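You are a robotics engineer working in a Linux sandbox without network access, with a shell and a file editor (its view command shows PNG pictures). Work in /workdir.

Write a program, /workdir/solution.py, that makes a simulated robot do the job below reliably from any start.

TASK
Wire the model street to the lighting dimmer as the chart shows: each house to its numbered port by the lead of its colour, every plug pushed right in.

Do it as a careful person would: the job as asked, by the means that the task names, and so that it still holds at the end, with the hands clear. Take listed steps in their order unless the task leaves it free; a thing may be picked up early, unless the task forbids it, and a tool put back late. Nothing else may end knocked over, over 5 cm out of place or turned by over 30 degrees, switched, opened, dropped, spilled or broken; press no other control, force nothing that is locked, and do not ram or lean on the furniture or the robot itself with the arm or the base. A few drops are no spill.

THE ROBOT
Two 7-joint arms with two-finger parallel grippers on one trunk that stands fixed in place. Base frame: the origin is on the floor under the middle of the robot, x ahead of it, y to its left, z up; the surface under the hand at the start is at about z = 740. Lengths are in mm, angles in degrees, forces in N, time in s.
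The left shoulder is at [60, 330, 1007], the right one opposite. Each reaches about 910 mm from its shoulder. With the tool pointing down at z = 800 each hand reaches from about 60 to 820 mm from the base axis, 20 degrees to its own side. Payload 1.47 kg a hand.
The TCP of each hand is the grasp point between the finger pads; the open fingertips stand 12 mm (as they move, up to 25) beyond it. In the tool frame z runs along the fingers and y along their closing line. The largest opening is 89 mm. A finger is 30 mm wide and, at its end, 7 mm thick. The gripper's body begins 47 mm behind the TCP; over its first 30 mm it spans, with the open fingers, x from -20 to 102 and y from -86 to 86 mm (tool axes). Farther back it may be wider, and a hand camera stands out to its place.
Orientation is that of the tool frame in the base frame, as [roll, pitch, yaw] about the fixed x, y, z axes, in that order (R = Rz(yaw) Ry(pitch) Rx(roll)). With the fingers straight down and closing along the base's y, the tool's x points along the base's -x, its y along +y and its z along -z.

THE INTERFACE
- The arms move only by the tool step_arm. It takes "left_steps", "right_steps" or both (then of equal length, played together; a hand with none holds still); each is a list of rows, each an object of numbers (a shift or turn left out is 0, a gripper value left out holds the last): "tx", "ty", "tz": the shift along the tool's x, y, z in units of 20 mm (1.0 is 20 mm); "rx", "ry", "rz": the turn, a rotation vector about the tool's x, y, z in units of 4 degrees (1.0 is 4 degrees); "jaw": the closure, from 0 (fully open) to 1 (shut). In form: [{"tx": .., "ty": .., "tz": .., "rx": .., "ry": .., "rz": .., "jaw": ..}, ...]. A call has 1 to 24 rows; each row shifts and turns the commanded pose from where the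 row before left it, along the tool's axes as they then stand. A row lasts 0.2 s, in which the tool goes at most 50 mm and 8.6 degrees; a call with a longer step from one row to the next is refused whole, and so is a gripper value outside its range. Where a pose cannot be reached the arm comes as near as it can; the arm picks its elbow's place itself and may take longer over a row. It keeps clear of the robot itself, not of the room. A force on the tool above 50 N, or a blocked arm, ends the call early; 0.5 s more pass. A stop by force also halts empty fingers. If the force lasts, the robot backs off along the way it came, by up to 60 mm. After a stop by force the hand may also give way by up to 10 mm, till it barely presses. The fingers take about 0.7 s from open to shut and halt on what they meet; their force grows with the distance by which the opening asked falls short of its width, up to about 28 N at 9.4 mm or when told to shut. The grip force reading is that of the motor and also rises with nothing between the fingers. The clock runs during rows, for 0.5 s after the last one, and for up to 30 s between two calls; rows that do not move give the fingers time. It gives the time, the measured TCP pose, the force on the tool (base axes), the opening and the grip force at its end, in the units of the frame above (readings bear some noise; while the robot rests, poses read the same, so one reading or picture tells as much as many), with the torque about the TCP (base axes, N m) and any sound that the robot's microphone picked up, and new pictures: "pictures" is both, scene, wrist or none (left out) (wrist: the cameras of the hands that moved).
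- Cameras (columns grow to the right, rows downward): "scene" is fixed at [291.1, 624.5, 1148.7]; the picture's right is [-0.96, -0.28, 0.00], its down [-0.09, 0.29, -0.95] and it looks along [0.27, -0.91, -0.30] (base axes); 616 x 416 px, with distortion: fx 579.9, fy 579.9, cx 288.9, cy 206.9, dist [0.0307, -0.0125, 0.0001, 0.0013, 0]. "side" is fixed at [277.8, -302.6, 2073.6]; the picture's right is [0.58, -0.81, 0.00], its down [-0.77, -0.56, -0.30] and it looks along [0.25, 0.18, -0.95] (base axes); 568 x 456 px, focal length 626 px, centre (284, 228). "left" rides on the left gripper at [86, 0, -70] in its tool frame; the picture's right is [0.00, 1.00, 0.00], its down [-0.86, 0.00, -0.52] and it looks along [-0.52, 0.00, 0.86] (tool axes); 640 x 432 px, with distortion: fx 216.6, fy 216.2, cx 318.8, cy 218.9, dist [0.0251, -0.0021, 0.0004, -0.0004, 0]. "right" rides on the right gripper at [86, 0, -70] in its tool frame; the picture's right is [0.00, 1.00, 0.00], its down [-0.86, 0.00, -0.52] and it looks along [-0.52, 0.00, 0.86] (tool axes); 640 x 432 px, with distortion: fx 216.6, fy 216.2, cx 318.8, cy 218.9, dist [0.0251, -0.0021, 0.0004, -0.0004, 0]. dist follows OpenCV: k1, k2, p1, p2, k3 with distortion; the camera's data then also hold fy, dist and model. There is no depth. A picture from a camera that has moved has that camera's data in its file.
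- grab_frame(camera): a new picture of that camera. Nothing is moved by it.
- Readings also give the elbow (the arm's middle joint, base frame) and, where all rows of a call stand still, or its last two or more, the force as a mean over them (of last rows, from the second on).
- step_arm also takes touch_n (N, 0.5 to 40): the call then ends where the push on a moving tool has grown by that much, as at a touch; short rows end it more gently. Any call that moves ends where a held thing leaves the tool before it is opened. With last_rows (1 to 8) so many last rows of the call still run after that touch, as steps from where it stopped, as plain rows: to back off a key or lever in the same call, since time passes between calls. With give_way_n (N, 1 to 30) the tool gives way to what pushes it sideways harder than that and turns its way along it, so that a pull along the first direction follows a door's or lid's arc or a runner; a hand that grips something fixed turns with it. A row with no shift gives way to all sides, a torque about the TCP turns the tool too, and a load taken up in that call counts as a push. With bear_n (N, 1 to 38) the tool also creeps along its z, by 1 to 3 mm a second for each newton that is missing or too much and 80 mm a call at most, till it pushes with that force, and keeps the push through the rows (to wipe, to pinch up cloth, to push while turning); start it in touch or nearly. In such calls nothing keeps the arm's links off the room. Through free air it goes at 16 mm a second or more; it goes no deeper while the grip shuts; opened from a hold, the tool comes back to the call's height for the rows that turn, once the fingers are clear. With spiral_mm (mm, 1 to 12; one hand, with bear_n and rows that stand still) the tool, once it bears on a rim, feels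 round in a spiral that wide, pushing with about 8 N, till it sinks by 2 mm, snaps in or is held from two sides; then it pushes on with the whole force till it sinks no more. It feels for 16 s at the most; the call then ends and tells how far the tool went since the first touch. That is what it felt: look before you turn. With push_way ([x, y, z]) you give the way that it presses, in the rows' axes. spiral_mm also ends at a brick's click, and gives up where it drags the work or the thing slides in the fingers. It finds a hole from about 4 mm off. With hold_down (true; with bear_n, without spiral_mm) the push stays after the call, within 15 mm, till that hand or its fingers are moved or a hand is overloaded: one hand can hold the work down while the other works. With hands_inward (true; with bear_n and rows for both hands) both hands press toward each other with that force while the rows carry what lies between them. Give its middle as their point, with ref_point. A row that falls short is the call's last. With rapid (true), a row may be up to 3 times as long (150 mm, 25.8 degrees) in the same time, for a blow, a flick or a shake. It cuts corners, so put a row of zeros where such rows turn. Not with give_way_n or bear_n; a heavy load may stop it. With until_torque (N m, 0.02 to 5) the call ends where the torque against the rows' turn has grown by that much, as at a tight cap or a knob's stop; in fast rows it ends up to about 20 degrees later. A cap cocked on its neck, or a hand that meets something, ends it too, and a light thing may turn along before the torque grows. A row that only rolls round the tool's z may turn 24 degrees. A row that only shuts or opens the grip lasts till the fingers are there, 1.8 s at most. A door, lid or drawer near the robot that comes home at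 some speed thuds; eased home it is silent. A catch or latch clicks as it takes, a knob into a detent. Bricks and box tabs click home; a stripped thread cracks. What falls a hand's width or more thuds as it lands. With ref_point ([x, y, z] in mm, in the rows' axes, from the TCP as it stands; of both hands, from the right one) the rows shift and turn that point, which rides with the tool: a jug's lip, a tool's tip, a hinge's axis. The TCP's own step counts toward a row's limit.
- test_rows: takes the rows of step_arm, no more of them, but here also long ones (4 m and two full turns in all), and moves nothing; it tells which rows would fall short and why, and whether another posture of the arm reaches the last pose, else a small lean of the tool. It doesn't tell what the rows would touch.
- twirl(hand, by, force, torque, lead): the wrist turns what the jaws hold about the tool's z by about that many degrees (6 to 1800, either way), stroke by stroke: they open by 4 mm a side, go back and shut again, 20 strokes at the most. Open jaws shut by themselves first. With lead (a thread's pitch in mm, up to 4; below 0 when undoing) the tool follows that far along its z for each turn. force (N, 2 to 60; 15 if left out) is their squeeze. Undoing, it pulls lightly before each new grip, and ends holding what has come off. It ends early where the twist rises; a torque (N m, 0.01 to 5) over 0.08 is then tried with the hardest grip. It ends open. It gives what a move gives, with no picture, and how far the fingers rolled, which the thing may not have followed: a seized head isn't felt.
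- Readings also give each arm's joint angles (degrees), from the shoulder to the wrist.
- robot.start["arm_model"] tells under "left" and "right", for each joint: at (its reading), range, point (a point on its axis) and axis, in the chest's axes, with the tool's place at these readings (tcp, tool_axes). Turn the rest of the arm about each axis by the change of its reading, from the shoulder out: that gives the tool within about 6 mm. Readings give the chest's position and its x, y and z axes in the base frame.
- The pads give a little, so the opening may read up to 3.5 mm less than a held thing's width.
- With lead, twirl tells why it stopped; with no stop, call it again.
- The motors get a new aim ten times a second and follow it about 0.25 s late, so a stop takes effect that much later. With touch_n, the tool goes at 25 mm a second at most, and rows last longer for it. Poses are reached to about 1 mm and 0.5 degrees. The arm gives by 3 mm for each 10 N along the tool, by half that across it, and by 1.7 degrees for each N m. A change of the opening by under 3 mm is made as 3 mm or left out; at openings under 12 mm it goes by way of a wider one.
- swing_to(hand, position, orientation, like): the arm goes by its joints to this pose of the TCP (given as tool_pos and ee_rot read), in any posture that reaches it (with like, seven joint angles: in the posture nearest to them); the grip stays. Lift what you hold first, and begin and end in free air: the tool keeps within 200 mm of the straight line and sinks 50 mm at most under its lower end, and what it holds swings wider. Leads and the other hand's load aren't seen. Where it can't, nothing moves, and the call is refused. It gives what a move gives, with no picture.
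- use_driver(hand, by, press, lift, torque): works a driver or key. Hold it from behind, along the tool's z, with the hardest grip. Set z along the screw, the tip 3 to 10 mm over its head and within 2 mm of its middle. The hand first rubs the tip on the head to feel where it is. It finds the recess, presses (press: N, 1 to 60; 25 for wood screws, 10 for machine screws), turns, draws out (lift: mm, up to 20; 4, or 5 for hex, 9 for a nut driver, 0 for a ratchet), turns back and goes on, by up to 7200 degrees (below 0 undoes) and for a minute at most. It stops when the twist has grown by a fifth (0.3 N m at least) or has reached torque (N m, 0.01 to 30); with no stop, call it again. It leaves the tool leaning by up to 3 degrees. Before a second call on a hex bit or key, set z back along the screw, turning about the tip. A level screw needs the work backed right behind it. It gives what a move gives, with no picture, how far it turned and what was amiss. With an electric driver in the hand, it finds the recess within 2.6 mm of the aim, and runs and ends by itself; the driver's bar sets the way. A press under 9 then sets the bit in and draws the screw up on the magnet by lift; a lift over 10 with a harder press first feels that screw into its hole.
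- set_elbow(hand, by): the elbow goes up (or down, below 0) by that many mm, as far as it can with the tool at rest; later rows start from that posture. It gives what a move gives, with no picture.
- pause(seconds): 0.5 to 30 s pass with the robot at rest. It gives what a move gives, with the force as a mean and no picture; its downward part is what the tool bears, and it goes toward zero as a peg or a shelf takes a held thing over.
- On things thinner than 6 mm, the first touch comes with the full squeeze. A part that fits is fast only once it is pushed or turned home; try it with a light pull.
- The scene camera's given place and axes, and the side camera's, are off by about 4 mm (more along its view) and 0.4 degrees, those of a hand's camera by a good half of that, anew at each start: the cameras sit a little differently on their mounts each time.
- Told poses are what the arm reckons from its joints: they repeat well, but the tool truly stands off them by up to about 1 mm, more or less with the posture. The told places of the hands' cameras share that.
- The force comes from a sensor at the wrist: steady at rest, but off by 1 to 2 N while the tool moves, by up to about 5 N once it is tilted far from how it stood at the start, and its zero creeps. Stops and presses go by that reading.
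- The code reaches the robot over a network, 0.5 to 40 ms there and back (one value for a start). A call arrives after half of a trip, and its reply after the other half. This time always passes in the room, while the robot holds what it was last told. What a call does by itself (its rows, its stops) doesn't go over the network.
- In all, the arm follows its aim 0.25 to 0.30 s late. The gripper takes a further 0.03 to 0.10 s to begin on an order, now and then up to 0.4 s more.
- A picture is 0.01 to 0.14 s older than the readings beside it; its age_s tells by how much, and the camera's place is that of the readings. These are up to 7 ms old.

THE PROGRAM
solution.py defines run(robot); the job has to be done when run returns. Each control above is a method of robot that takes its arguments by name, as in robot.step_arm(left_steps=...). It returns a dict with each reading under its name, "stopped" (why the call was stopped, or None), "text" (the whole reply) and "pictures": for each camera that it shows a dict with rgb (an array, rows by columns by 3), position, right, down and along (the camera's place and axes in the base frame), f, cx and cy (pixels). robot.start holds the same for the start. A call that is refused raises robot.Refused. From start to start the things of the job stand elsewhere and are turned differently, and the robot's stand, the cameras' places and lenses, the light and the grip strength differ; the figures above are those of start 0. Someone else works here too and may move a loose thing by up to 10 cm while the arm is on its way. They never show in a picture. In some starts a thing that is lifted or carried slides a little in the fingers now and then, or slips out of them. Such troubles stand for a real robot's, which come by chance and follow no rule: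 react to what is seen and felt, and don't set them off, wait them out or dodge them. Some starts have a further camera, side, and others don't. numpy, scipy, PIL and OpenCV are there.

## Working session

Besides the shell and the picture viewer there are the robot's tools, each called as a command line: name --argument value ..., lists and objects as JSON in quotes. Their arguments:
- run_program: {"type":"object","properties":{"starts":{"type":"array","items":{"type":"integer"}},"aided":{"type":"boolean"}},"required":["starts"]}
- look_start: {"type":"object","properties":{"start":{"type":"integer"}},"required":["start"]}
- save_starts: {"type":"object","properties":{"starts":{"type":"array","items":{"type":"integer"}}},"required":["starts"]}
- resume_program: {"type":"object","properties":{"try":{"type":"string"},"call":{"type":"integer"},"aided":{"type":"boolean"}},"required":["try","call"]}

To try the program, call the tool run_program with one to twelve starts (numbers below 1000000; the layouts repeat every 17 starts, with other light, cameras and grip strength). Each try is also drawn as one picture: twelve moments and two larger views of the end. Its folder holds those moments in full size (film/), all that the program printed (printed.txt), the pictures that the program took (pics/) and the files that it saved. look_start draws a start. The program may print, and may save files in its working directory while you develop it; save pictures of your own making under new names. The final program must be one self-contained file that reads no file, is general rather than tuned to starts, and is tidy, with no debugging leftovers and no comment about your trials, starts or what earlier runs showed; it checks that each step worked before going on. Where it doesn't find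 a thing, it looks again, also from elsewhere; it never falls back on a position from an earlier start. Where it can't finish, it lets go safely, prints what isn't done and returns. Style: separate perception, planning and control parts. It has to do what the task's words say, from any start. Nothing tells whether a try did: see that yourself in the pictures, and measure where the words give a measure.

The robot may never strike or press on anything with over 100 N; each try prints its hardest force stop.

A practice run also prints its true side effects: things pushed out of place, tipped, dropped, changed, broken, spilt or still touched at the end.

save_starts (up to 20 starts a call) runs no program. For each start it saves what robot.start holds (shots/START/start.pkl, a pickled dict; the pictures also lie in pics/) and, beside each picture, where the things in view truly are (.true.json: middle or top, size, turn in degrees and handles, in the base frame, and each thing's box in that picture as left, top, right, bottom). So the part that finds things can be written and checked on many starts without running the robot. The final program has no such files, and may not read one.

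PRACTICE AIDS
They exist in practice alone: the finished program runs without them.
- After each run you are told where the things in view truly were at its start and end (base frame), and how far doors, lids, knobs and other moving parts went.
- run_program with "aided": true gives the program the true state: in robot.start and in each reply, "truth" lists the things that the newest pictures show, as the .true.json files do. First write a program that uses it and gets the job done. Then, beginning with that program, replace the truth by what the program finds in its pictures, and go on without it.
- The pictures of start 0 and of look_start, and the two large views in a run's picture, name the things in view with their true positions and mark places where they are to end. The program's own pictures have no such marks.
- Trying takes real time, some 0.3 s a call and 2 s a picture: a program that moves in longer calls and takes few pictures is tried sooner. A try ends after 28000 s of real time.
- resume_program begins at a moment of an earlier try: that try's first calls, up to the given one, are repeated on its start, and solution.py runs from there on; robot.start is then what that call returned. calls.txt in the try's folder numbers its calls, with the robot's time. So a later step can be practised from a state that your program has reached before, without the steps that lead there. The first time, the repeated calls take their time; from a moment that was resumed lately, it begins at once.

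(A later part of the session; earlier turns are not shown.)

run_program --starts '[212,213,214,215,216,217,218,219,220,221,222,223]'

```text
start 212: the program ran to its end; ended at 550 s after 263 calls; force stops 0; side effects: none; picture: runs/033_start212/film.png
truly, at the start (base frame, mm): red lead middle [490.0, 20.0, 742.0]; red jack plug middle [497.0, -108.0, 746.0], turned 173.0 degrees; red jack plug middle [452.0, -103.0, 746.0], turned 173.0 degrees; yellow lead middle [567.0, -427.0, 742.0]; yellow jack plug middle [554.0, -303.0, 746.0], turned -15.0 degrees; yellow jack plug middle [597.0, -315.0, 746.0], turned -15.0 degrees; green lead middle [571.0, 85.0, 742.0]; green jack plug middle [606.0, -33.0, 746.0], turned -166.0 degrees; green jack plug middle [562.0, -44.0, 746.0], turned -166.0 degrees; blue lead middle [450.0, -341.0, 742.0]; blue jack plug middle [440.0, -212.0, 746.0], turned -6.0 degrees; blue jack plug middle [485.0, -217.0, 746.0], turned -6.0 degrees; flat card box left front ear middle [467.0, 248.0, 741.0], turned to -0.0 degrees (shut 90.0, open 0.0); flat card box inner wall middle [573.0, 194.0, 741.0], turned to 0.0 degrees (shut 90.0, open 0.0); flat card box wall top middle [573.0, 221.0, 741.0], turned to 0.0 degrees (shut 90.0, open 0.0); flat card box front wall middle [573.0, 249.0, 741.0], turned to -0.0 degrees (shut 90.0, open 0.0)
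truly, at the end (base frame, mm): red lead middle [602.0, -73.0, 758.0]; red jack plug middle [657.0, -246.0, 774.0], turned -90.0 degrees; red jack plug middle [657.0, 66.0, 774.0], turned -90.0 degrees; yellow lead middle [568.0, -123.0, 753.0]; yellow jack plug middle [657.0, 6.0, 774.0], turned -90.0 degrees; yellow jack plug middle [657.0, -196.0, 774.0], turned -90.0 degrees; green lead middle [558.0, -197.0, 750.0]; green jack plug middle [657.0, -54.0, 774.0], turned -90.0 degrees; green jack plug middle [657.0, -346.0, 774.0], turned -90.0 degrees; blue lead middle [557.0, -207.0, 758.0]; blue jack plug middle [657.0, -114.0, 774.0], turned -90.0 degrees; blue jack plug middle [657.0, -296.0, 774.0], turned -90.0 degrees; wiring chart middle [877.0, -181.0, 873.0], turned -98.0 degrees; flat card box inner wall middle [573.0, 194.0, 741.0], turned to 0.0 degrees (shut 90.0, open 0.0); flat card box wall top middle [573.0, 221.0, 741.0], turned to 0.0 degrees (shut 90.0, open 0.0)
truly, parts that move: flat card box left front ear turns from 90 (shut) to 0 (open) degrees: -0 at the start, -0 to -0 on the way, -0 at the end; flat card box inner wall turns from 90 (shut) to 0 (open) degrees: 0 at the start, 0 to 0 on the way, 0 at the end; flat card box wall top turns from 90 (shut) to 0 (open) degrees: 0 at the start, 0 to 0 on the way, 0 at the end; flat card box front wall turns from 90 (shut) to 0 (open) degrees: -0 at the start, -0 to -0 on the way, -0 at the end; flat card box right front ear turns from 90 (shut) to 0 (open) degrees: -0 at the start, -0 to -0 on the way, -0 at the end

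start 213: the program ran to its end; ended at 1525 s after 588 calls; force stops 0; side effects: none; picture: runs/033_start213/film.png
truly, at the start (base frame, mm): red lead middle [548.0, 7.0, 743.0]; red jack plug middle [499.0, -112.0, 746.0], turned 146.0 degrees; red jack plug middle [459.0, -87.0, 746.0], turned 149.0 degrees; yellow lead middle [556.0, -400.0, 743.0]; yellow jack plug middle [554.0, -272.0, 746.0], turned -4.0 degrees; yellow jack plug middle [599.0, -277.0, 746.0], turned -10.0 degrees; green lead middle [571.0, -44.0, 743.0]; green jack plug middle [627.0, -165.0, 746.0], turned -167.0 degrees; green jack plug middle [579.0, -168.0, 746.0], turned -162.0 degrees; blue lead middle [501.0, -339.0, 742.0]; blue jack plug middle [464.0, -215.0, 746.0], turned 7.0 degrees; blue jack plug middle [509.0, -210.0, 746.0], turned 5.0 degrees; flat card box inner wall middle [573.0, 194.0, 741.0], turned to 0.0 degrees (shut 90.0, open 0.0); flat card box left front ear middle [467.0, 248.0, 741.0], turned to -0.0 degrees (shut 90.0, open 0.0); flat card box wall top middle [573.0, 221.0, 741.0], turned to -0.0 degrees (shut 90.0, open 0.0); flat card box front wall middle [573.0, 249.0, 741.0], turned to -0.0 degrees (shut 90.0, open 0.0)
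truly, at the end (base frame, mm): red lead middle [547.0, 16.0, 743.0]; red jack plug middle [480.0, -112.0, 746.0], turned 152.0 degrees; red jack plug middle [468.0, -57.0, 746.0], turned 160.0 degrees; yellow lead middle [564.0, -305.0, 748.0]; yellow jack plug middle [556.0, -230.0, 746.0], turned -38.0 degrees; yellow jack plug middle [657.0, -196.0, 774.0], turned -90.0 degrees; green lead middle [541.0, -42.0, 743.0]; green jack plug middle [551.0, -154.0, 746.0], turned 167.0 degrees; green jack plug middle [501.0, -180.0, 746.0], turned 164.0 degrees; blue lead middle [537.0, -205.0, 754.0]; blue jack plug middle [657.0, -114.0, 774.0], turned -90.0 degrees; blue jack plug middle [657.0, -296.0, 774.0], turned -90.0 degrees; flat card box inner wall middle [573.0, 194.0, 741.0], turned to 0.0 degrees (shut 90.0, open 0.0); wiring chart middle [921.0, -228.0, 873.0], turned -99.0 degrees; flat card box wall top middle [573.0, 221.0, 741.0], turned to -0.0 degrees (shut 90.0, open 0.0)
truly, parts that move: flat card box inner wall turns from 90 (shut) to 0 (open) degrees: 0 at the start, 0 to 0 on the way, 0 at the end; flat card box left front ear turns from 90 (shut) to 0 (open) degrees: -0 at the start, -0 to -0 on the way, -0 at the end; flat card box wall top turns from 90 (shut) to 0 (open) degrees: -0 at the start, -0 to -0 on the way, -0 at the end; flat card box front wall turns from 90 (shut) to 0 (open) degrees: -0 at the start, -0 to -0 on the way, -0 at the end; flat card box right front ear turns from 90 (shut) to 0 (open) degrees: -0 at the start, -0 to -0 on the way, -0 at the end
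Not done: the red lead's plug in its house.
Not done: the red lead's plug in its port.
Not done: the yellow lead's plug in its house.
Not done: the green lead's plug in its house.
Not done: the green lead's plug in its port.

start 214: the program ran to its end; ended at 688 s after 313 calls; force stops 0; side effects: none; picture: runs/033_start214/film.png
truly, at the start (base frame, mm): red lead middle [433.0, 42.0, 742.0]; red jack plug middle [409.0, -84.0, 746.0], turned 159.0 degrees; red jack plug middle [366.0, -68.0, 746.0], turned 159.0 degrees; yellow lead middle [513.0, -287.0, 743.0]; yellow jack plug middle [509.0, -157.0, 746.0], turned -14.0 degrees; yellow jack plug middle [555.0, -166.0, 746.0], turned -6.0 degrees; green lead middle [529.0, 48.0, 742.0]; green jack plug middle [536.0, -83.0, 746.0], turned 163.0 degrees; green jack plug middle [493.0, -70.0, 746.0], turned 163.0 degrees; blue lead middle [505.0, -355.0, 743.0]; blue jack plug middle [470.0, -233.0, 746.0], turned 6.0 degrees; blue jack plug middle [515.0, -225.0, 746.0], turned -2.0 degrees; flat card box inner wall middle [473.0, 194.0, 741.0], turned to 0.0 degrees (shut 90.0, open 0.0); wiring chart middle [757.0, -73.0, 873.0], turned -89.0 degrees; flat card box wall top middle [473.0, 221.0, 741.0], turned to -0.0 degrees (shut 90.0, open 0.0); flat card box front wall middle [473.0, 249.0, 741.0], turned to -0.0 degrees (shut 90.0, open 0.0)
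truly, at the end (base frame, mm): red lead middle [465.0, -102.0, 764.0]; red jack plug middle [557.0, 66.0, 774.0], turned -90.0 degrees; red jack plug middle [557.0, -246.0, 774.0], turned -90.0 degrees; yellow lead middle [536.0, -127.0, 754.0]; yellow jack plug middle [557.0, -196.0, 774.0], turned -90.0 degrees; yellow jack plug middle [557.0, 6.0, 774.0], turned -89.0 degrees; green lead middle [512.0, -155.0, 760.0]; green jack plug middle [557.0, -54.0, 774.0], turned -91.0 degrees; green jack plug middle [557.0, -346.0, 774.0], turned -91.0 degrees; blue lead middle [468.0, -188.0, 758.0]; blue jack plug middle [557.0, -114.0, 774.0], turned -90.0 degrees; blue jack plug middle [557.0, -296.0, 774.0], turned -90.0 degrees; wiring chart middle [757.0, -73.0, 873.0], turned -89.0 degrees; flat card box inner wall middle [473.0, 194.0, 741.0], turned to 0.0 degrees (shut 90.0, open 0.0); flat card box wall top middle [473.0, 221.0, 741.0], turned to 0.0 degrees (shut 90.0, open 0.0)
truly, parts that move: flat card box inner wall turns from 90 (shut) to 0 (open) degrees: 0 at the start, 0 to 0 on the way, 0 at the end; flat card box wall top turns from 90 (shut) to 0 (open) degrees: -0 at the start, -0 to -0 on the way, 0 at the end; flat card box front wall turns from 90 (shut) to 0 (open) degrees: -0 at the start, -0 to -0 on the way, -0 at the end; flat card box right front ear turns from 90 (shut) to 0 (open) degrees: -0 at the start, -0 to -0 on the way, 0 at the end; flat card box left front ear turns from 90 (shut) to 0 (open) degrees: -0 at the start, -0 to -0 on the way, 0 at the end
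Trying again: the fingers landed on something.
Trying again: the fingers landed on something.

start 215: the program ran to its end; ended at 487 s after 253 calls; force stops 0; side effects: none; picture: runs/033_start215/film.png
truly, at the start (base frame, mm): red lead middle [340.0, 62.0, 742.0]; red jack plug middle [366.0, -65.0, 746.0], turned -178.0 degrees; red jack plug middle [321.0, -66.0, 746.0], turned -178.0 degrees; yellow lead middle [492.0, -350.0, 742.0]; yellow jack plug middle [494.0, -221.0, 746.0], turned -11.0 degrees; yellow jack plug middle [538.0, -229.0, 746.0], turned -11.0 degrees; green lead middle [464.0, 0.0, 742.0]; green jack plug middle [465.0, -129.0, 746.0], turned 170.0 degrees; green jack plug middle [420.0, -122.0, 746.0], turned 170.0 degrees; blue lead middle [351.0, -298.0, 742.0]; blue jack plug middle [338.0, -170.0, 746.0], turned -5.0 degrees; blue jack plug middle [383.0, -174.0, 746.0], turned -5.0 degrees; flat card box inner wall middle [473.0, 194.0, 741.0], turned to 0.0 degrees (shut 90.0, open 0.0); flat card box wall top middle [473.0, 221.0, 741.0], turned to -0.0 degrees (shut 90.0, open 0.0); flat card box left front ear middle [367.0, 248.0, 741.0], turned to -0.0 degrees (shut 90.0, open 0.0); flat card box front wall middle [473.0, 249.0, 741.0], turned to -0.0 degrees (shut 90.0, open 0.0)
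truly, at the end (base frame, mm): red lead middle [460.0, -90.0, 756.0]; red jack plug middle [557.0, 66.0, 774.0], turned -90.0 degrees; red jack plug middle [557.0, -246.0, 774.0], turned -90.0 degrees; yellow lead middle [524.0, -81.0, 751.0]; yellow jack plug middle [557.0, -196.0, 774.0], turned -90.0 degrees; yellow jack plug middle [557.0, 6.0, 774.0], turned -90.0 degrees; green lead middle [488.0, -200.0, 758.0]; green jack plug middle [557.0, -346.0, 774.0], turned -90.0 degrees; green jack plug middle [557.0, -54.0, 774.0], turned -90.0 degrees; blue lead middle [492.0, -239.0, 765.0]; blue jack plug middle [557.0, -296.0, 774.0], turned -90.0 degrees; blue jack plug middle [557.0, -114.0, 774.0], turned -90.0 degrees; flat card box inner wall middle [473.0, 194.0, 741.0], turned to 0.0 degrees (shut 90.0, open 0.0); wiring chart middle [831.0, -126.0, 873.0], turned -89.0 degrees; flat card box wall top middle [473.0, 221.0, 741.0], turned to -0.0 degrees (shut 90.0, open 0.0)
truly, parts that move: flat card box inner wall turns from 90 (shut) to 0 (open) degrees: 0 at the start, 0 to 0 on the way, 0 at the end; flat card box wall top turns from 90 (shut) to 0 (open) degrees: -0 at the start, -0 to -0 on the way, -0 at the end; flat card box left front ear turns from 90 (shut) to 0 (open) degrees: -0 at the start, -0 to -0 on the way, -0 at the end; flat card box front wall turns from 90 (shut) to 0 (open) degrees: -0 at the start, -0 to -0 on the way, -0 at the end; flat card box right front ear turns from 90 (shut) to 0 (open) degrees: -0 at the start, -0 to -0 on the way, -0 at the end

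start 216: the program ran to its end; ended at 612 s after 306 calls; force stops 0; side effects: none; picture: runs/033_start216/film.png
truly, at the start (base frame, mm): red lead middle [499.0, 41.0, 742.0]; red jack plug middle [518.0, -87.0, 746.0], turned 178.0 degrees; red jack plug middle [472.0, -85.0, 746.0], turned 178.0 degrees; yellow lead middle [598.0, -396.0, 743.0]; yellow jack plug middle [578.0, -268.0, 746.0], turned -1.0 degrees; yellow jack plug middle [624.0, -269.0, 746.0], turned -2.0 degrees; green lead middle [590.0, -41.0, 742.0]; green jack plug middle [609.0, -169.0, 746.0], turned 178.0 degrees; green jack plug middle [563.0, -168.0, 746.0], turned 178.0 degrees; blue lead middle [533.0, -286.0, 742.0]; blue jack plug middle [466.0, -176.0, 746.0], turned 21.0 degrees; blue jack plug middle [509.0, -159.0, 746.0], turned 21.0 degrees; flat card box inner wall middle [573.0, 194.0, 741.0], turned to 0.0 degrees (shut 90.0, open 0.0); flat card box left front ear middle [467.0, 248.0, 741.0], turned to -0.0 degrees (shut 90.0, open 0.0); flat card box wall top middle [573.0, 221.0, 741.0], turned to -0.0 degrees (shut 90.0, open 0.0); flat card box front wall middle [573.0, 249.0, 741.0], turned to -0.0 degrees (shut 90.0, open 0.0)
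truly, at the end (base frame, mm): red lead middle [561.0, -90.0, 754.0]; red jack plug middle [657.0, 66.0, 774.0], turned -90.0 degrees; red jack plug middle [657.0, -246.0, 774.0], turned -90.0 degrees; yellow lead middle [623.0, -76.0, 752.0]; yellow jack plug middle [657.0, -196.0, 774.0], turned -90.0 degrees; yellow jack plug middle [657.0, 6.0, 774.0], turned -90.0 degrees; green lead middle [555.0, -203.0, 753.0]; green jack plug middle [657.0, -54.0, 774.0], turned -90.0 degrees; green jack plug middle [657.0, -346.0, 774.0], turned -90.0 degrees; blue lead middle [625.0, -233.0, 766.0]; blue jack plug middle [657.0, -114.0, 774.0], turned -91.0 degrees; blue jack plug middle [657.0, -296.0, 774.0], turned -90.0 degrees; wiring chart middle [875.0, -90.0, 873.0], turned -85.0 degrees; flat card box inner wall middle [573.0, 194.0, 741.0], turned to 0.0 degrees (shut 90.0, open 0.0); flat card box wall top middle [573.0, 221.0, 741.0], turned to -0.0 degrees (shut 90.0, open 0.0)
truly, parts that move: flat card box inner wall turns from 90 (shut) to 0 (open) degrees: 0 at the start, 0 to 0 on the way, 0 at the end; flat card box left front ear turns from 90 (shut) to 0 (open) degrees: -0 at the start, -0 to -0 on the way, -0 at the end; flat card box wall top turns from 90 (shut) to 0 (open) degrees: -0 at the start, -0 to -0 on the way, -0 at the end; flat card box front wall turns from 90 (shut) to 0 (open) degrees: -0 at the start, -0 to -0 on the way, -0 at the end; flat card box right front ear turns from 90 (shut) to 0 (open) degrees: -0 at the start, -0 to -0 on the way, -0 at the end

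start 217: the program ran to its end; ended at 544 s after 262 calls; force stops 0; side effects: none; picture: runs/033_start217/film.png
truly, at the start (base frame, mm): red lead middle [467.0, 107.0, 742.0]; red jack plug middle [505.0, -17.0, 746.0], turned -173.0 degrees; red jack plug middle [459.0, -22.0, 746.0], turned -173.0 degrees; yellow lead middle [622.0, -296.0, 742.0]; yellow jack plug middle [617.0, -167.0, 746.0], turned -7.0 degrees; yellow jack plug middle [661.0, -173.0, 746.0], turned -7.0 degrees; green lead middle [597.0, 56.0, 742.0]; green jack plug middle [622.0, -74.0, 746.0], turned 169.0 degrees; green jack plug middle [578.0, -66.0, 746.0], turned 169.0 degrees; blue lead middle [397.0, -361.0, 728.0]; blue jack plug middle [432.0, -238.0, 746.0], turned -32.0 degrees; blue jack plug middle [473.0, -263.0, 746.0], turned -32.0 degrees; flat card box inner wall middle [573.0, 194.0, 741.0], turned to 0.0 degrees (shut 90.0, open 0.0); flat card box left front ear middle [467.0, 248.0, 741.0], turned to -0.0 degrees (shut 90.0, open 0.0); flat card box wall top middle [573.0, 221.0, 741.0], turned to -0.0 degrees (shut 90.0, open 0.0); flat card box front wall middle [573.0, 249.0, 741.0], turned to -0.0 degrees (shut 90.0, open 0.0)
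truly, at the end (base frame, mm): red lead middle [561.0, -91.0, 754.0]; red jack plug middle [657.0, 66.0, 774.0], turned -90.0 degrees; red jack plug middle [657.0, -246.0, 774.0], turned -90.0 degrees; yellow lead middle [571.0, -88.0, 757.0]; yellow jack plug middle [657.0, 6.0, 774.0], turned -90.0 degrees; yellow jack plug middle [657.0, -196.0, 774.0], turned -90.0 degrees; green lead middle [556.0, -201.0, 752.0]; green jack plug middle [657.0, -54.0, 774.0], turned -90.0 degrees; green jack plug middle [657.0, -346.0, 774.0], turned -90.0 degrees; blue lead middle [554.0, -208.0, 757.0]; blue jack plug middle [657.0, -114.0, 774.0], turned -90.0 degrees; blue jack plug middle [657.0, -296.0, 774.0], turned -90.0 degrees; flat card box inner wall middle [573.0, 194.0, 741.0], turned to 0.0 degrees (shut 90.0, open 0.0); wiring chart middle [939.0, -96.0, 873.0], turned -101.0 degrees; flat card box wall top middle [573.0, 221.0, 741.0], turned to 0.0 degrees (shut 90.0, open 0.0)
truly, parts that move: flat card box inner wall turns from 90 (shut) to 0 (open) degrees: 0 at the start, 0 to 0 on the way, 0 at the end; flat card box left front ear turns from 90 (shut) to 0 (open) degrees: -0 at the start, -0 to -0 on the way, 0 at the end; flat card box wall top turns from 90 (shut) to 0 (open) degrees: -0 at the start, -0 to -0 on the way, 0 at the end; flat card box front wall turns from 90 (shut) to 0 (open) degrees: -0 at the start, -0 to -0 on the way, -0 at the end; flat card box right front ear turns from 90 (shut) to 0 (open) degrees: -0 at the start, -0 to -0 on the way, 0 at the end

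start 218: the program ran to its end; ended at 1309 s after 636 calls; force stops 0; side effects: none; picture: runs/033_start218/film.png
truly, at the start (base frame, mm): red lead middle [475.0, 100.0, 742.0]; red jack plug middle [490.0, -22.0, 746.0], turned 179.0 degrees; red jack plug middle [444.0, -21.0, 746.0], turned 179.0 degrees; yellow lead middle [562.0, -409.0, 742.0]; yellow jack plug middle [597.0, -285.0, 746.0], turned -26.0 degrees; yellow jack plug middle [638.0, -305.0, 746.0], turned -26.0 degrees; green lead middle [623.0, 77.0, 742.0]; green jack plug middle [640.0, -51.0, 746.0], turned 178.0 degrees; green jack plug middle [595.0, -49.0, 746.0], turned 177.0 degrees; blue lead middle [533.0, -274.0, 742.0]; blue jack plug middle [486.0, -165.0, 746.0], turned 31.0 degrees; blue jack plug middle [525.0, -142.0, 746.0], turned 31.0 degrees; flat card box left front ear middle [467.0, 248.0, 741.0], turned to -0.0 degrees (shut 90.0, open 0.0); flat card box inner wall middle [573.0, 194.0, 741.0], turned to -0.0 degrees (shut 90.0, open 0.0); flat card box wall top middle [573.0, 221.0, 741.0], turned to -0.0 degrees (shut 90.0, open 0.0); flat card box front wall middle [573.0, 249.0, 741.0], turned to 0.0 degrees (shut 90.0, open 0.0)
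truly, at the end (base frame, mm): red lead middle [561.0, -90.0, 753.0]; red jack plug middle [657.0, 66.0, 774.0], turned -90.0 degrees; red jack plug middle [657.0, -246.0, 774.0], turned -90.0 degrees; yellow lead middle [607.0, -121.0, 771.0]; yellow jack plug middle [657.0, 6.0, 774.0], turned -90.0 degrees; yellow jack plug middle [657.0, -196.0, 774.0], turned -90.0 degrees; green lead middle [557.0, -212.0, 753.0]; green jack plug middle [657.0, -54.0, 774.0], turned -89.0 degrees; green jack plug middle [657.0, -346.0, 774.0], turned -90.0 degrees; blue lead middle [553.0, -226.0, 778.0]; blue jack plug middle [657.0, -114.0, 774.0], turned -90.0 degrees; blue jack plug middle [657.0, -296.0, 773.0], turned -89.0 degrees; wiring chart middle [908.0, -198.0, 873.0], turned -92.0 degrees; flat card box inner wall middle [573.0, 194.0, 741.0], turned to 0.0 degrees (shut 90.0, open 0.0); flat card box wall top middle [573.0, 221.0, 741.0], turned to 0.0 degrees (shut 90.0, open 0.0)
truly, parts that move: flat card box left front ear turns from 90 (shut) to 0 (open) degrees: -0 at the start, -0 to -0 on the way, 0 at the end; flat card box inner wall turns from 90 (shut) to 0 (open) degrees: -0 at the start, -0 to -0 on the way, 0 at the end; flat card box wall top turns from 90 (shut) to 0 (open) degrees: -0 at the start, -0 to -0 on the way, 0 at the end; flat card box front wall turns from 90 (shut) to 0 (open) degrees: 0 at the start, 0 to 0 on the way, -0 at the end; flat card box right front ear turns from 90 (shut) to 0 (open) degrees: -0 at the start, -0 to -0 on the way, 0 at the end
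Trying again: the fingers do not hold what they should.
Trying again: the fingers do not hold what they should.
Trying again: the fingers do not hold what they should.
Trying again: the fingers do not hold what they should.
Trying again: the fingers landed on something.
Trying again: the fingers do not hold what they should.
Trying again: the fingers do not hold what they should.
Trying again: the fingers do not hold what they should.

start 219: the program ran to its end; ended at 689 s after 332 calls; force stops 0; side effects: none; picture: runs/033_start219/film.png
truly, at the start (base frame, mm): red lead middle [517.0, -95.0, 742.0]; red jack plug middle [482.0, -219.0, 746.0], turned 154.0 degrees; red jack plug middle [441.0, -200.0, 746.0], turned 154.0 degrees; yellow lead middle [575.0, -487.0, 742.0]; yellow jack plug middle [529.0, -366.0, 746.0], turned 11.0 degrees; yellow jack plug middle [573.0, -357.0, 746.0], turned 11.0 degrees; green lead middle [623.0, -67.0, 742.0]; green jack plug middle [638.0, -195.0, 746.0], turned 176.0 degrees; green jack plug middle [592.0, -192.0, 746.0], turned 176.0 degrees; blue lead middle [467.0, -501.0, 742.0]; blue jack plug middle [439.0, -375.0, 746.0], turned 2.0 degrees; blue jack plug middle [485.0, -373.0, 746.0], turned 2.0 degrees; flat card box left front ear middle [467.0, 148.0, 741.0], turned to -0.0 degrees (shut 90.0, open 0.0); flat card box inner wall middle [573.0, 94.0, 741.0], turned to 0.0 degrees (shut 90.0, open 0.0); flat card box wall top middle [573.0, 121.0, 741.0], turned to -0.0 degrees (shut 90.0, open 0.0); flat card box front wall middle [573.0, 149.0, 741.0], turned to -0.0 degrees (shut 90.0, open 0.0)
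truly, at the end (base frame, mm): red lead middle [571.0, -189.0, 770.0]; red jack plug middle [657.0, -346.0, 774.0], turned -90.0 degrees; red jack plug middle [657.0, -34.0, 774.0], turned -90.0 degrees; yellow lead middle [548.0, -196.0, 762.0]; yellow jack plug middle [657.0, -94.0, 774.0], turned -90.0 degrees; yellow jack plug middle [657.0, -296.0, 774.0], turned -90.0 degrees; green lead middle [576.0, -267.0, 755.0]; green jack plug middle [657.0, -154.0, 774.0], turned -90.0 degrees; green jack plug middle [657.0, -446.0, 774.0], turned -90.0 degrees; blue lead middle [538.0, -307.0, 753.0]; blue jack plug middle [657.0, -214.0, 774.0], turned -90.0 degrees; blue jack plug middle [657.0, -396.0, 774.0], turned -90.0 degrees; flat card box inner wall middle [573.0, 94.0, 741.0], turned to 0.0 degrees (shut 90.0, open 0.0); flat card box wall top middle [573.0, 121.0, 741.0], turned to 0.0 degrees (shut 90.0, open 0.0)
truly, parts that move: flat card box left front ear turns from 90 (shut) to 0 (open) degrees: -0 at the start, -0 to -0 on the way, 0 at the end; flat card box inner wall turns from 90 (shut) to 0 (open) degrees: 0 at the start, 0 to 0 on the way, 0 at the end; flat card box wall top turns from 90 (shut) to 0 (open) degrees: -0 at the start, -0 to -0 on the way, 0 at the end; flat card box front wall turns from 90 (shut) to 0 (open) degrees: -0 at the start, -0 to -0 on the way, -0 at the end; flat card box right front ear turns from 90 (shut) to 0 (open) degrees: -0 at the start, -0 to -0 on the way, 0 at the end

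start 220: the program ran to its end; ended at 502 s after 248 calls; force stops 0; side effects: none; picture: runs/033_start220/film.png
truly, at the start (base frame, mm): red lead middle [479.0, 125.0, 742.0]; red jack plug middle [523.0, 1.0, 746.0], turned 171.0 degrees; red jack plug middle [478.0, 8.0, 746.0], turned 171.0 degrees; yellow lead middle [548.0, -359.0, 742.0]; yellow jack plug middle [572.0, -228.0, 746.0], turned -38.0 degrees; yellow jack plug middle [607.0, -255.0, 746.0], turned -38.0 degrees; green lead middle [604.0, 79.0, 742.0]; green jack plug middle [610.0, -53.0, 746.0], turned 150.0 degrees; green jack plug middle [571.0, -30.0, 746.0], turned 150.0 degrees; blue lead middle [473.0, -440.0, 743.0]; blue jack plug middle [446.0, -335.0, 746.0], turned 13.0 degrees; blue jack plug middle [490.0, -325.0, 746.0], turned 13.0 degrees; flat card box left front ear middle [467.0, 248.0, 741.0], turned to -0.0 degrees (shut 90.0, open 0.0); flat card box inner wall middle [573.0, 194.0, 741.0], turned to 0.0 degrees (shut 90.0, open 0.0); flat card box wall top middle [573.0, 221.0, 741.0], turned to 0.0 degrees (shut 90.0, open 0.0); flat card box front wall middle [573.0, 249.0, 741.0], turned to -0.0 degrees (shut 90.0, open 0.0)
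truly, at the end (base frame, mm): red lead middle [563.0, -96.0, 755.0]; red jack plug middle [657.0, 66.0, 774.0], turned -90.0 degrees; red jack plug middle [657.0, -246.0, 774.0], turned -91.0 degrees; yellow lead middle [566.0, -105.0, 761.0]; yellow jack plug middle [657.0, 6.0, 774.0], turned -90.0 degrees; yellow jack plug middle [657.0, -196.0, 774.0], turned -90.0 degrees; green lead middle [564.0, -184.0, 750.0]; green jack plug middle [657.0, -54.0, 774.0], turned -90.0 degrees; green jack plug middle [657.0, -346.0, 774.0], turned -91.0 degrees; blue lead middle [626.0, -149.0, 762.0]; blue jack plug middle [657.0, -296.0, 774.0], turned -90.0 degrees; blue jack plug middle [657.0, -114.0, 774.0], turned -90.0 degrees; wiring chart middle [923.0, -163.0, 873.0], turned -73.0 degrees; flat card box inner wall middle [573.0, 194.0, 741.0], turned to 0.0 degrees (shut 90.0, open 0.0); flat card box wall top middle [573.0, 221.0, 741.0], turned to 0.0 degrees (shut 90.0, open 0.0)
truly, parts that move: flat card box left front ear turns from 90 (shut) to 0 (open) degrees: -0 at the start, -0 to -0 on the way, 0 at the end; flat card box inner wall turns from 90 (shut) to 0 (open) degrees: 0 at the start, 0 to 0 on the way, 0 at the end; flat card box wall top turns from 90 (shut) to 0 (open) degrees: 0 at the start, 0 to 0 on the way, 0 at the end; flat card box front wall turns from 90 (shut) to 0 (open) degrees: -0 at the start, -0 to -0 on the way, -0 at the end; flat card box right front ear turns from 90 (shut) to 0 (open) degrees: -0 at the start, -0 to -0 on the way, 0 at the end

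start 221: the program ran to its end; ended at 612 s after 286 calls; force stops 0; side effects: none; picture: runs/033_start221/film.png
truly, at the start (base frame, mm): red lead middle [512.0, 50.0, 742.0]; red jack plug middle [488.0, -77.0, 746.0], turned 159.0 degrees; red jack plug middle [446.0, -60.0, 746.0], turned 159.0 degrees; yellow lead middle [581.0, -378.0, 743.0]; yellow jack plug middle [605.0, -251.0, 746.0], turned -21.0 degrees; yellow jack plug middle [648.0, -268.0, 746.0], turned -21.0 degrees; green lead middle [608.0, -46.0, 742.0]; green jack plug middle [635.0, -173.0, 746.0], turned -178.0 degrees; green jack plug middle [590.0, -174.0, 746.0], turned -178.0 degrees; blue lead middle [546.0, -273.0, 742.0]; blue jack plug middle [482.0, -161.0, 746.0], turned 20.0 degrees; blue jack plug middle [525.0, -146.0, 746.0], turned 20.0 degrees; flat card box left front ear middle [467.0, 248.0, 741.0], turned to -0.0 degrees (shut 90.0, open 0.0); flat card box inner wall middle [573.0, 194.0, 741.0], turned to 0.0 degrees (shut 90.0, open 0.0); flat card box wall top middle [573.0, 221.0, 741.0], turned to -0.0 degrees (shut 90.0, open 0.0); flat card box front wall middle [573.0, 249.0, 741.0], turned to -0.0 degrees (shut 90.0, open 0.0)
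truly, at the end (base frame, mm): red lead middle [605.0, -92.0, 766.0]; red jack plug middle [657.0, -246.0, 774.0], turned -90.0 degrees; red jack plug middle [657.0, 66.0, 774.0], turned -90.0 degrees; yellow lead middle [642.0, -120.0, 754.0]; yellow jack plug middle [657.0, -196.0, 774.0], turned -90.0 degrees; yellow jack plug middle [657.0, 6.0, 774.0], turned -90.0 degrees; green lead middle [558.0, -200.0, 754.0]; green jack plug middle [657.0, -54.0, 774.0], turned -90.0 degrees; green jack plug middle [657.0, -346.0, 774.0], turned -90.0 degrees; blue lead middle [572.0, -238.0, 752.0]; blue jack plug middle [657.0, -114.0, 774.0], turned -90.0 degrees; blue jack plug middle [657.0, -296.0, 774.0], turned -90.0 degrees; wiring chart middle [904.0, -117.0, 873.0], turned -80.0 degrees; flat card box inner wall middle [573.0, 194.0, 741.0], turned to 0.0 degrees (shut 90.0, open 0.0); flat card box wall top middle [573.0, 221.0, 741.0], turned to -0.0 degrees (shut 90.0, open 0.0)
truly, parts that move: flat card box left front ear turns from 90 (shut) to 0 (open) degrees: -0 at the start, -0 to -0 on the way, -0 at the end; flat card box inner wall turns from 90 (shut) to 0 (open) degrees: 0 at the start, 0 to 0 on the way, 0 at the end; flat card box wall top turns from 90 (shut) to 0 (open) degrees: -0 at the start, -0 to -0 on the way, -0 at the end; flat card box front wall turns from 90 (shut) to 0 (open) degrees: -0 at the start, -0 to -0 on the way, -0 at the end; flat card box right front ear turns from 90 (shut) to 0 (open) degrees: -0 at the start, -0 to -0 on the way, -0 at the end

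start 222: the program ran to its end; ended at 518 s after 266 calls; force stops 0; side effects: none; picture: runs/033_start222/film.png
truly, at the start (base frame, mm): red lead middle [409.0, 61.0, 742.0]; red jack plug middle [443.0, -64.0, 746.0], turned -175.0 degrees; red jack plug middle [398.0, -68.0, 746.0], turned -175.0 degrees; yellow lead middle [594.0, -299.0, 743.0]; yellow jack plug middle [564.0, -192.0, 746.0], turned 35.0 degrees; yellow jack plug middle [600.0, -167.0, 746.0], turned 34.0 degrees; green lead middle [569.0, 43.0, 742.0]; green jack plug middle [553.0, -89.0, 746.0], turned 151.0 degrees; green jack plug middle [514.0, -67.0, 746.0], turned 151.0 degrees; blue lead middle [476.0, -364.0, 742.0]; blue jack plug middle [424.0, -246.0, 746.0], turned 13.0 degrees; blue jack plug middle [468.0, -235.0, 746.0], turned 13.0 degrees; flat card box inner wall middle [523.0, 194.0, 741.0], turned to 0.0 degrees (shut 90.0, open 0.0); flat card box wall top middle [523.0, 221.0, 741.0], turned to -0.0 degrees (shut 90.0, open 0.0); flat card box front wall middle [523.0, 249.0, 741.0], turned to -0.0 degrees (shut 90.0, open 0.0); flat card box right front ear middle [629.0, 248.0, 741.0], turned to -0.0 degrees (shut 90.0, open 0.0)
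truly, at the end (base frame, mm): red lead middle [511.0, -89.0, 755.0]; red jack plug middle [607.0, 66.0, 774.0], turned -90.0 degrees; red jack plug middle [607.0, -246.0, 774.0], turned -90.0 degrees; yellow lead middle [585.0, -98.0, 758.0]; yellow jack plug middle [607.0, -196.0, 774.0], turned -90.0 degrees; yellow jack plug middle [607.0, 6.0, 774.0], turned -90.0 degrees; green lead middle [513.0, -192.0, 752.0]; green jack plug middle [607.0, -54.0, 774.0], turned -90.0 degrees; green jack plug middle [607.0, -346.0, 774.0], turned -90.0 degrees; blue lead middle [552.0, -226.0, 764.0]; blue jack plug middle [607.0, -114.0, 774.0], turned -90.0 degrees; blue jack plug middle [607.0, -296.0, 774.0], turned -90.0 degrees; wiring chart middle [860.0, -168.0, 873.0], turned -96.0 degrees; flat card box inner wall middle [523.0, 194.0, 741.0], turned to 0.0 degrees (shut 90.0, open 0.0); flat card box wall top middle [523.0, 221.0, 741.0], turned to -0.0 degrees (shut 90.0, open 0.0)
truly, parts that move: flat card box inner wall turns from 90 (shut) to 0 (open) degrees: 0 at the start, 0 to 0 on the way, 0 at the end; flat card box wall top turns from 90 (shut) to 0 (open) degrees: -0 at the start, -0 to -0 on the way, -0 at the end; flat card box front wall turns from 90 (shut) to 0 (open) degrees: -0 at the start, -0 to -0 on the way, -0 at the end; flat card box right front ear turns from 90 (shut) to 0 (open) degrees: -0 at the start, -0 to -0 on the way, -0 at the end; flat card box left front ear turns from 90 (shut) to 0 (open) degrees: -0 at the start, -0 to -0 on the way, -0 at the end

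start 223: the program ran to its end; ended at 627 s after 285 calls; force stops 0; side effects: none; picture: runs/033_start223/film.png
truly, at the start (base frame, mm): red lead middle [509.0, 64.0, 742.0]; red jack plug middle [498.0, -64.0, 746.0], turned 165.0 degrees; red jack plug middle [454.0, -53.0, 746.0], turned 165.0 degrees; yellow lead middle [622.0, -395.0, 742.0]; yellow jack plug middle [560.0, -289.0, 746.0], turned 33.0 degrees; yellow jack plug middle [597.0, -265.0, 746.0], turned 33.0 degrees; green lead middle [638.0, 111.0, 743.0]; green jack plug middle [647.0, -22.0, 746.0], turned 157.0 degrees; green jack plug middle [605.0, -4.0, 746.0], turned 157.0 degrees; blue lead middle [468.0, -421.0, 742.0]; blue jack plug middle [436.0, -296.0, 746.0], turned -9.0 degrees; blue jack plug middle [480.0, -303.0, 746.0], turned -9.0 degrees; flat card box inner wall middle [573.0, 194.0, 741.0], turned to -0.0 degrees (shut 90.0, open 0.0); flat card box wall top middle [573.0, 221.0, 741.0], turned to -0.0 degrees (shut 90.0, open 0.0); flat card box left front ear middle [467.0, 248.0, 741.0], turned to -0.0 degrees (shut 90.0, open 0.0); flat card box front wall middle [573.0, 249.0, 741.0], turned to -0.0 degrees (shut 90.0, open 0.0)
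truly, at the end (base frame, mm): red lead middle [562.0, -93.0, 758.0]; red jack plug middle [657.0, 66.0, 774.0], turned -90.0 degrees; red jack plug middle [657.0, -246.0, 774.0], turned -90.0 degrees; yellow lead middle [575.0, -104.0, 756.0]; yellow jack plug middle [657.0, 6.0, 774.0], turned -90.0 degrees; yellow jack plug middle [657.0, -196.0, 774.0], turned -90.0 degrees; green lead middle [556.0, -202.0, 752.0]; green jack plug middle [657.0, -54.0, 774.0], turned -90.0 degrees; green jack plug middle [657.0, -346.0, 774.0], turned -90.0 degrees; blue lead middle [566.0, -219.0, 755.0]; blue jack plug middle [657.0, -114.0, 774.0], turned -90.0 degrees; blue jack plug middle [657.0, -296.0, 774.0], turned -90.0 degrees; flat card box inner wall middle [573.0, 194.0, 741.0], turned to 0.0 degrees (shut 90.0, open 0.0); flat card box wall top middle [573.0, 221.0, 741.0], turned to 0.0 degrees (shut 90.0, open 0.0)
truly, parts that move: flat card box inner wall turns from 90 (shut) to 0 (open) degrees: -0 at the start, -0 to -0 on the way, 0 at the end; flat card box wall top turns from 90 (shut) to 0 (open) degrees: -0 at the start, -0 to -0 on the way, 0 at the end; flat card box left front ear turns from 90 (shut) to 0 (open) degrees: -0 at the start, -0 to -0 on the way, 0 at the end; flat card box front wall turns from 90 (shut) to 0 (open) degrees: -0 at the start, -0 to -0 on the way, -0 at the end; flat card box right front ear turns from 90 (shut) to 0 (open) degrees: -0 at the start, -0 to -0 on the way, 0 at the end
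```

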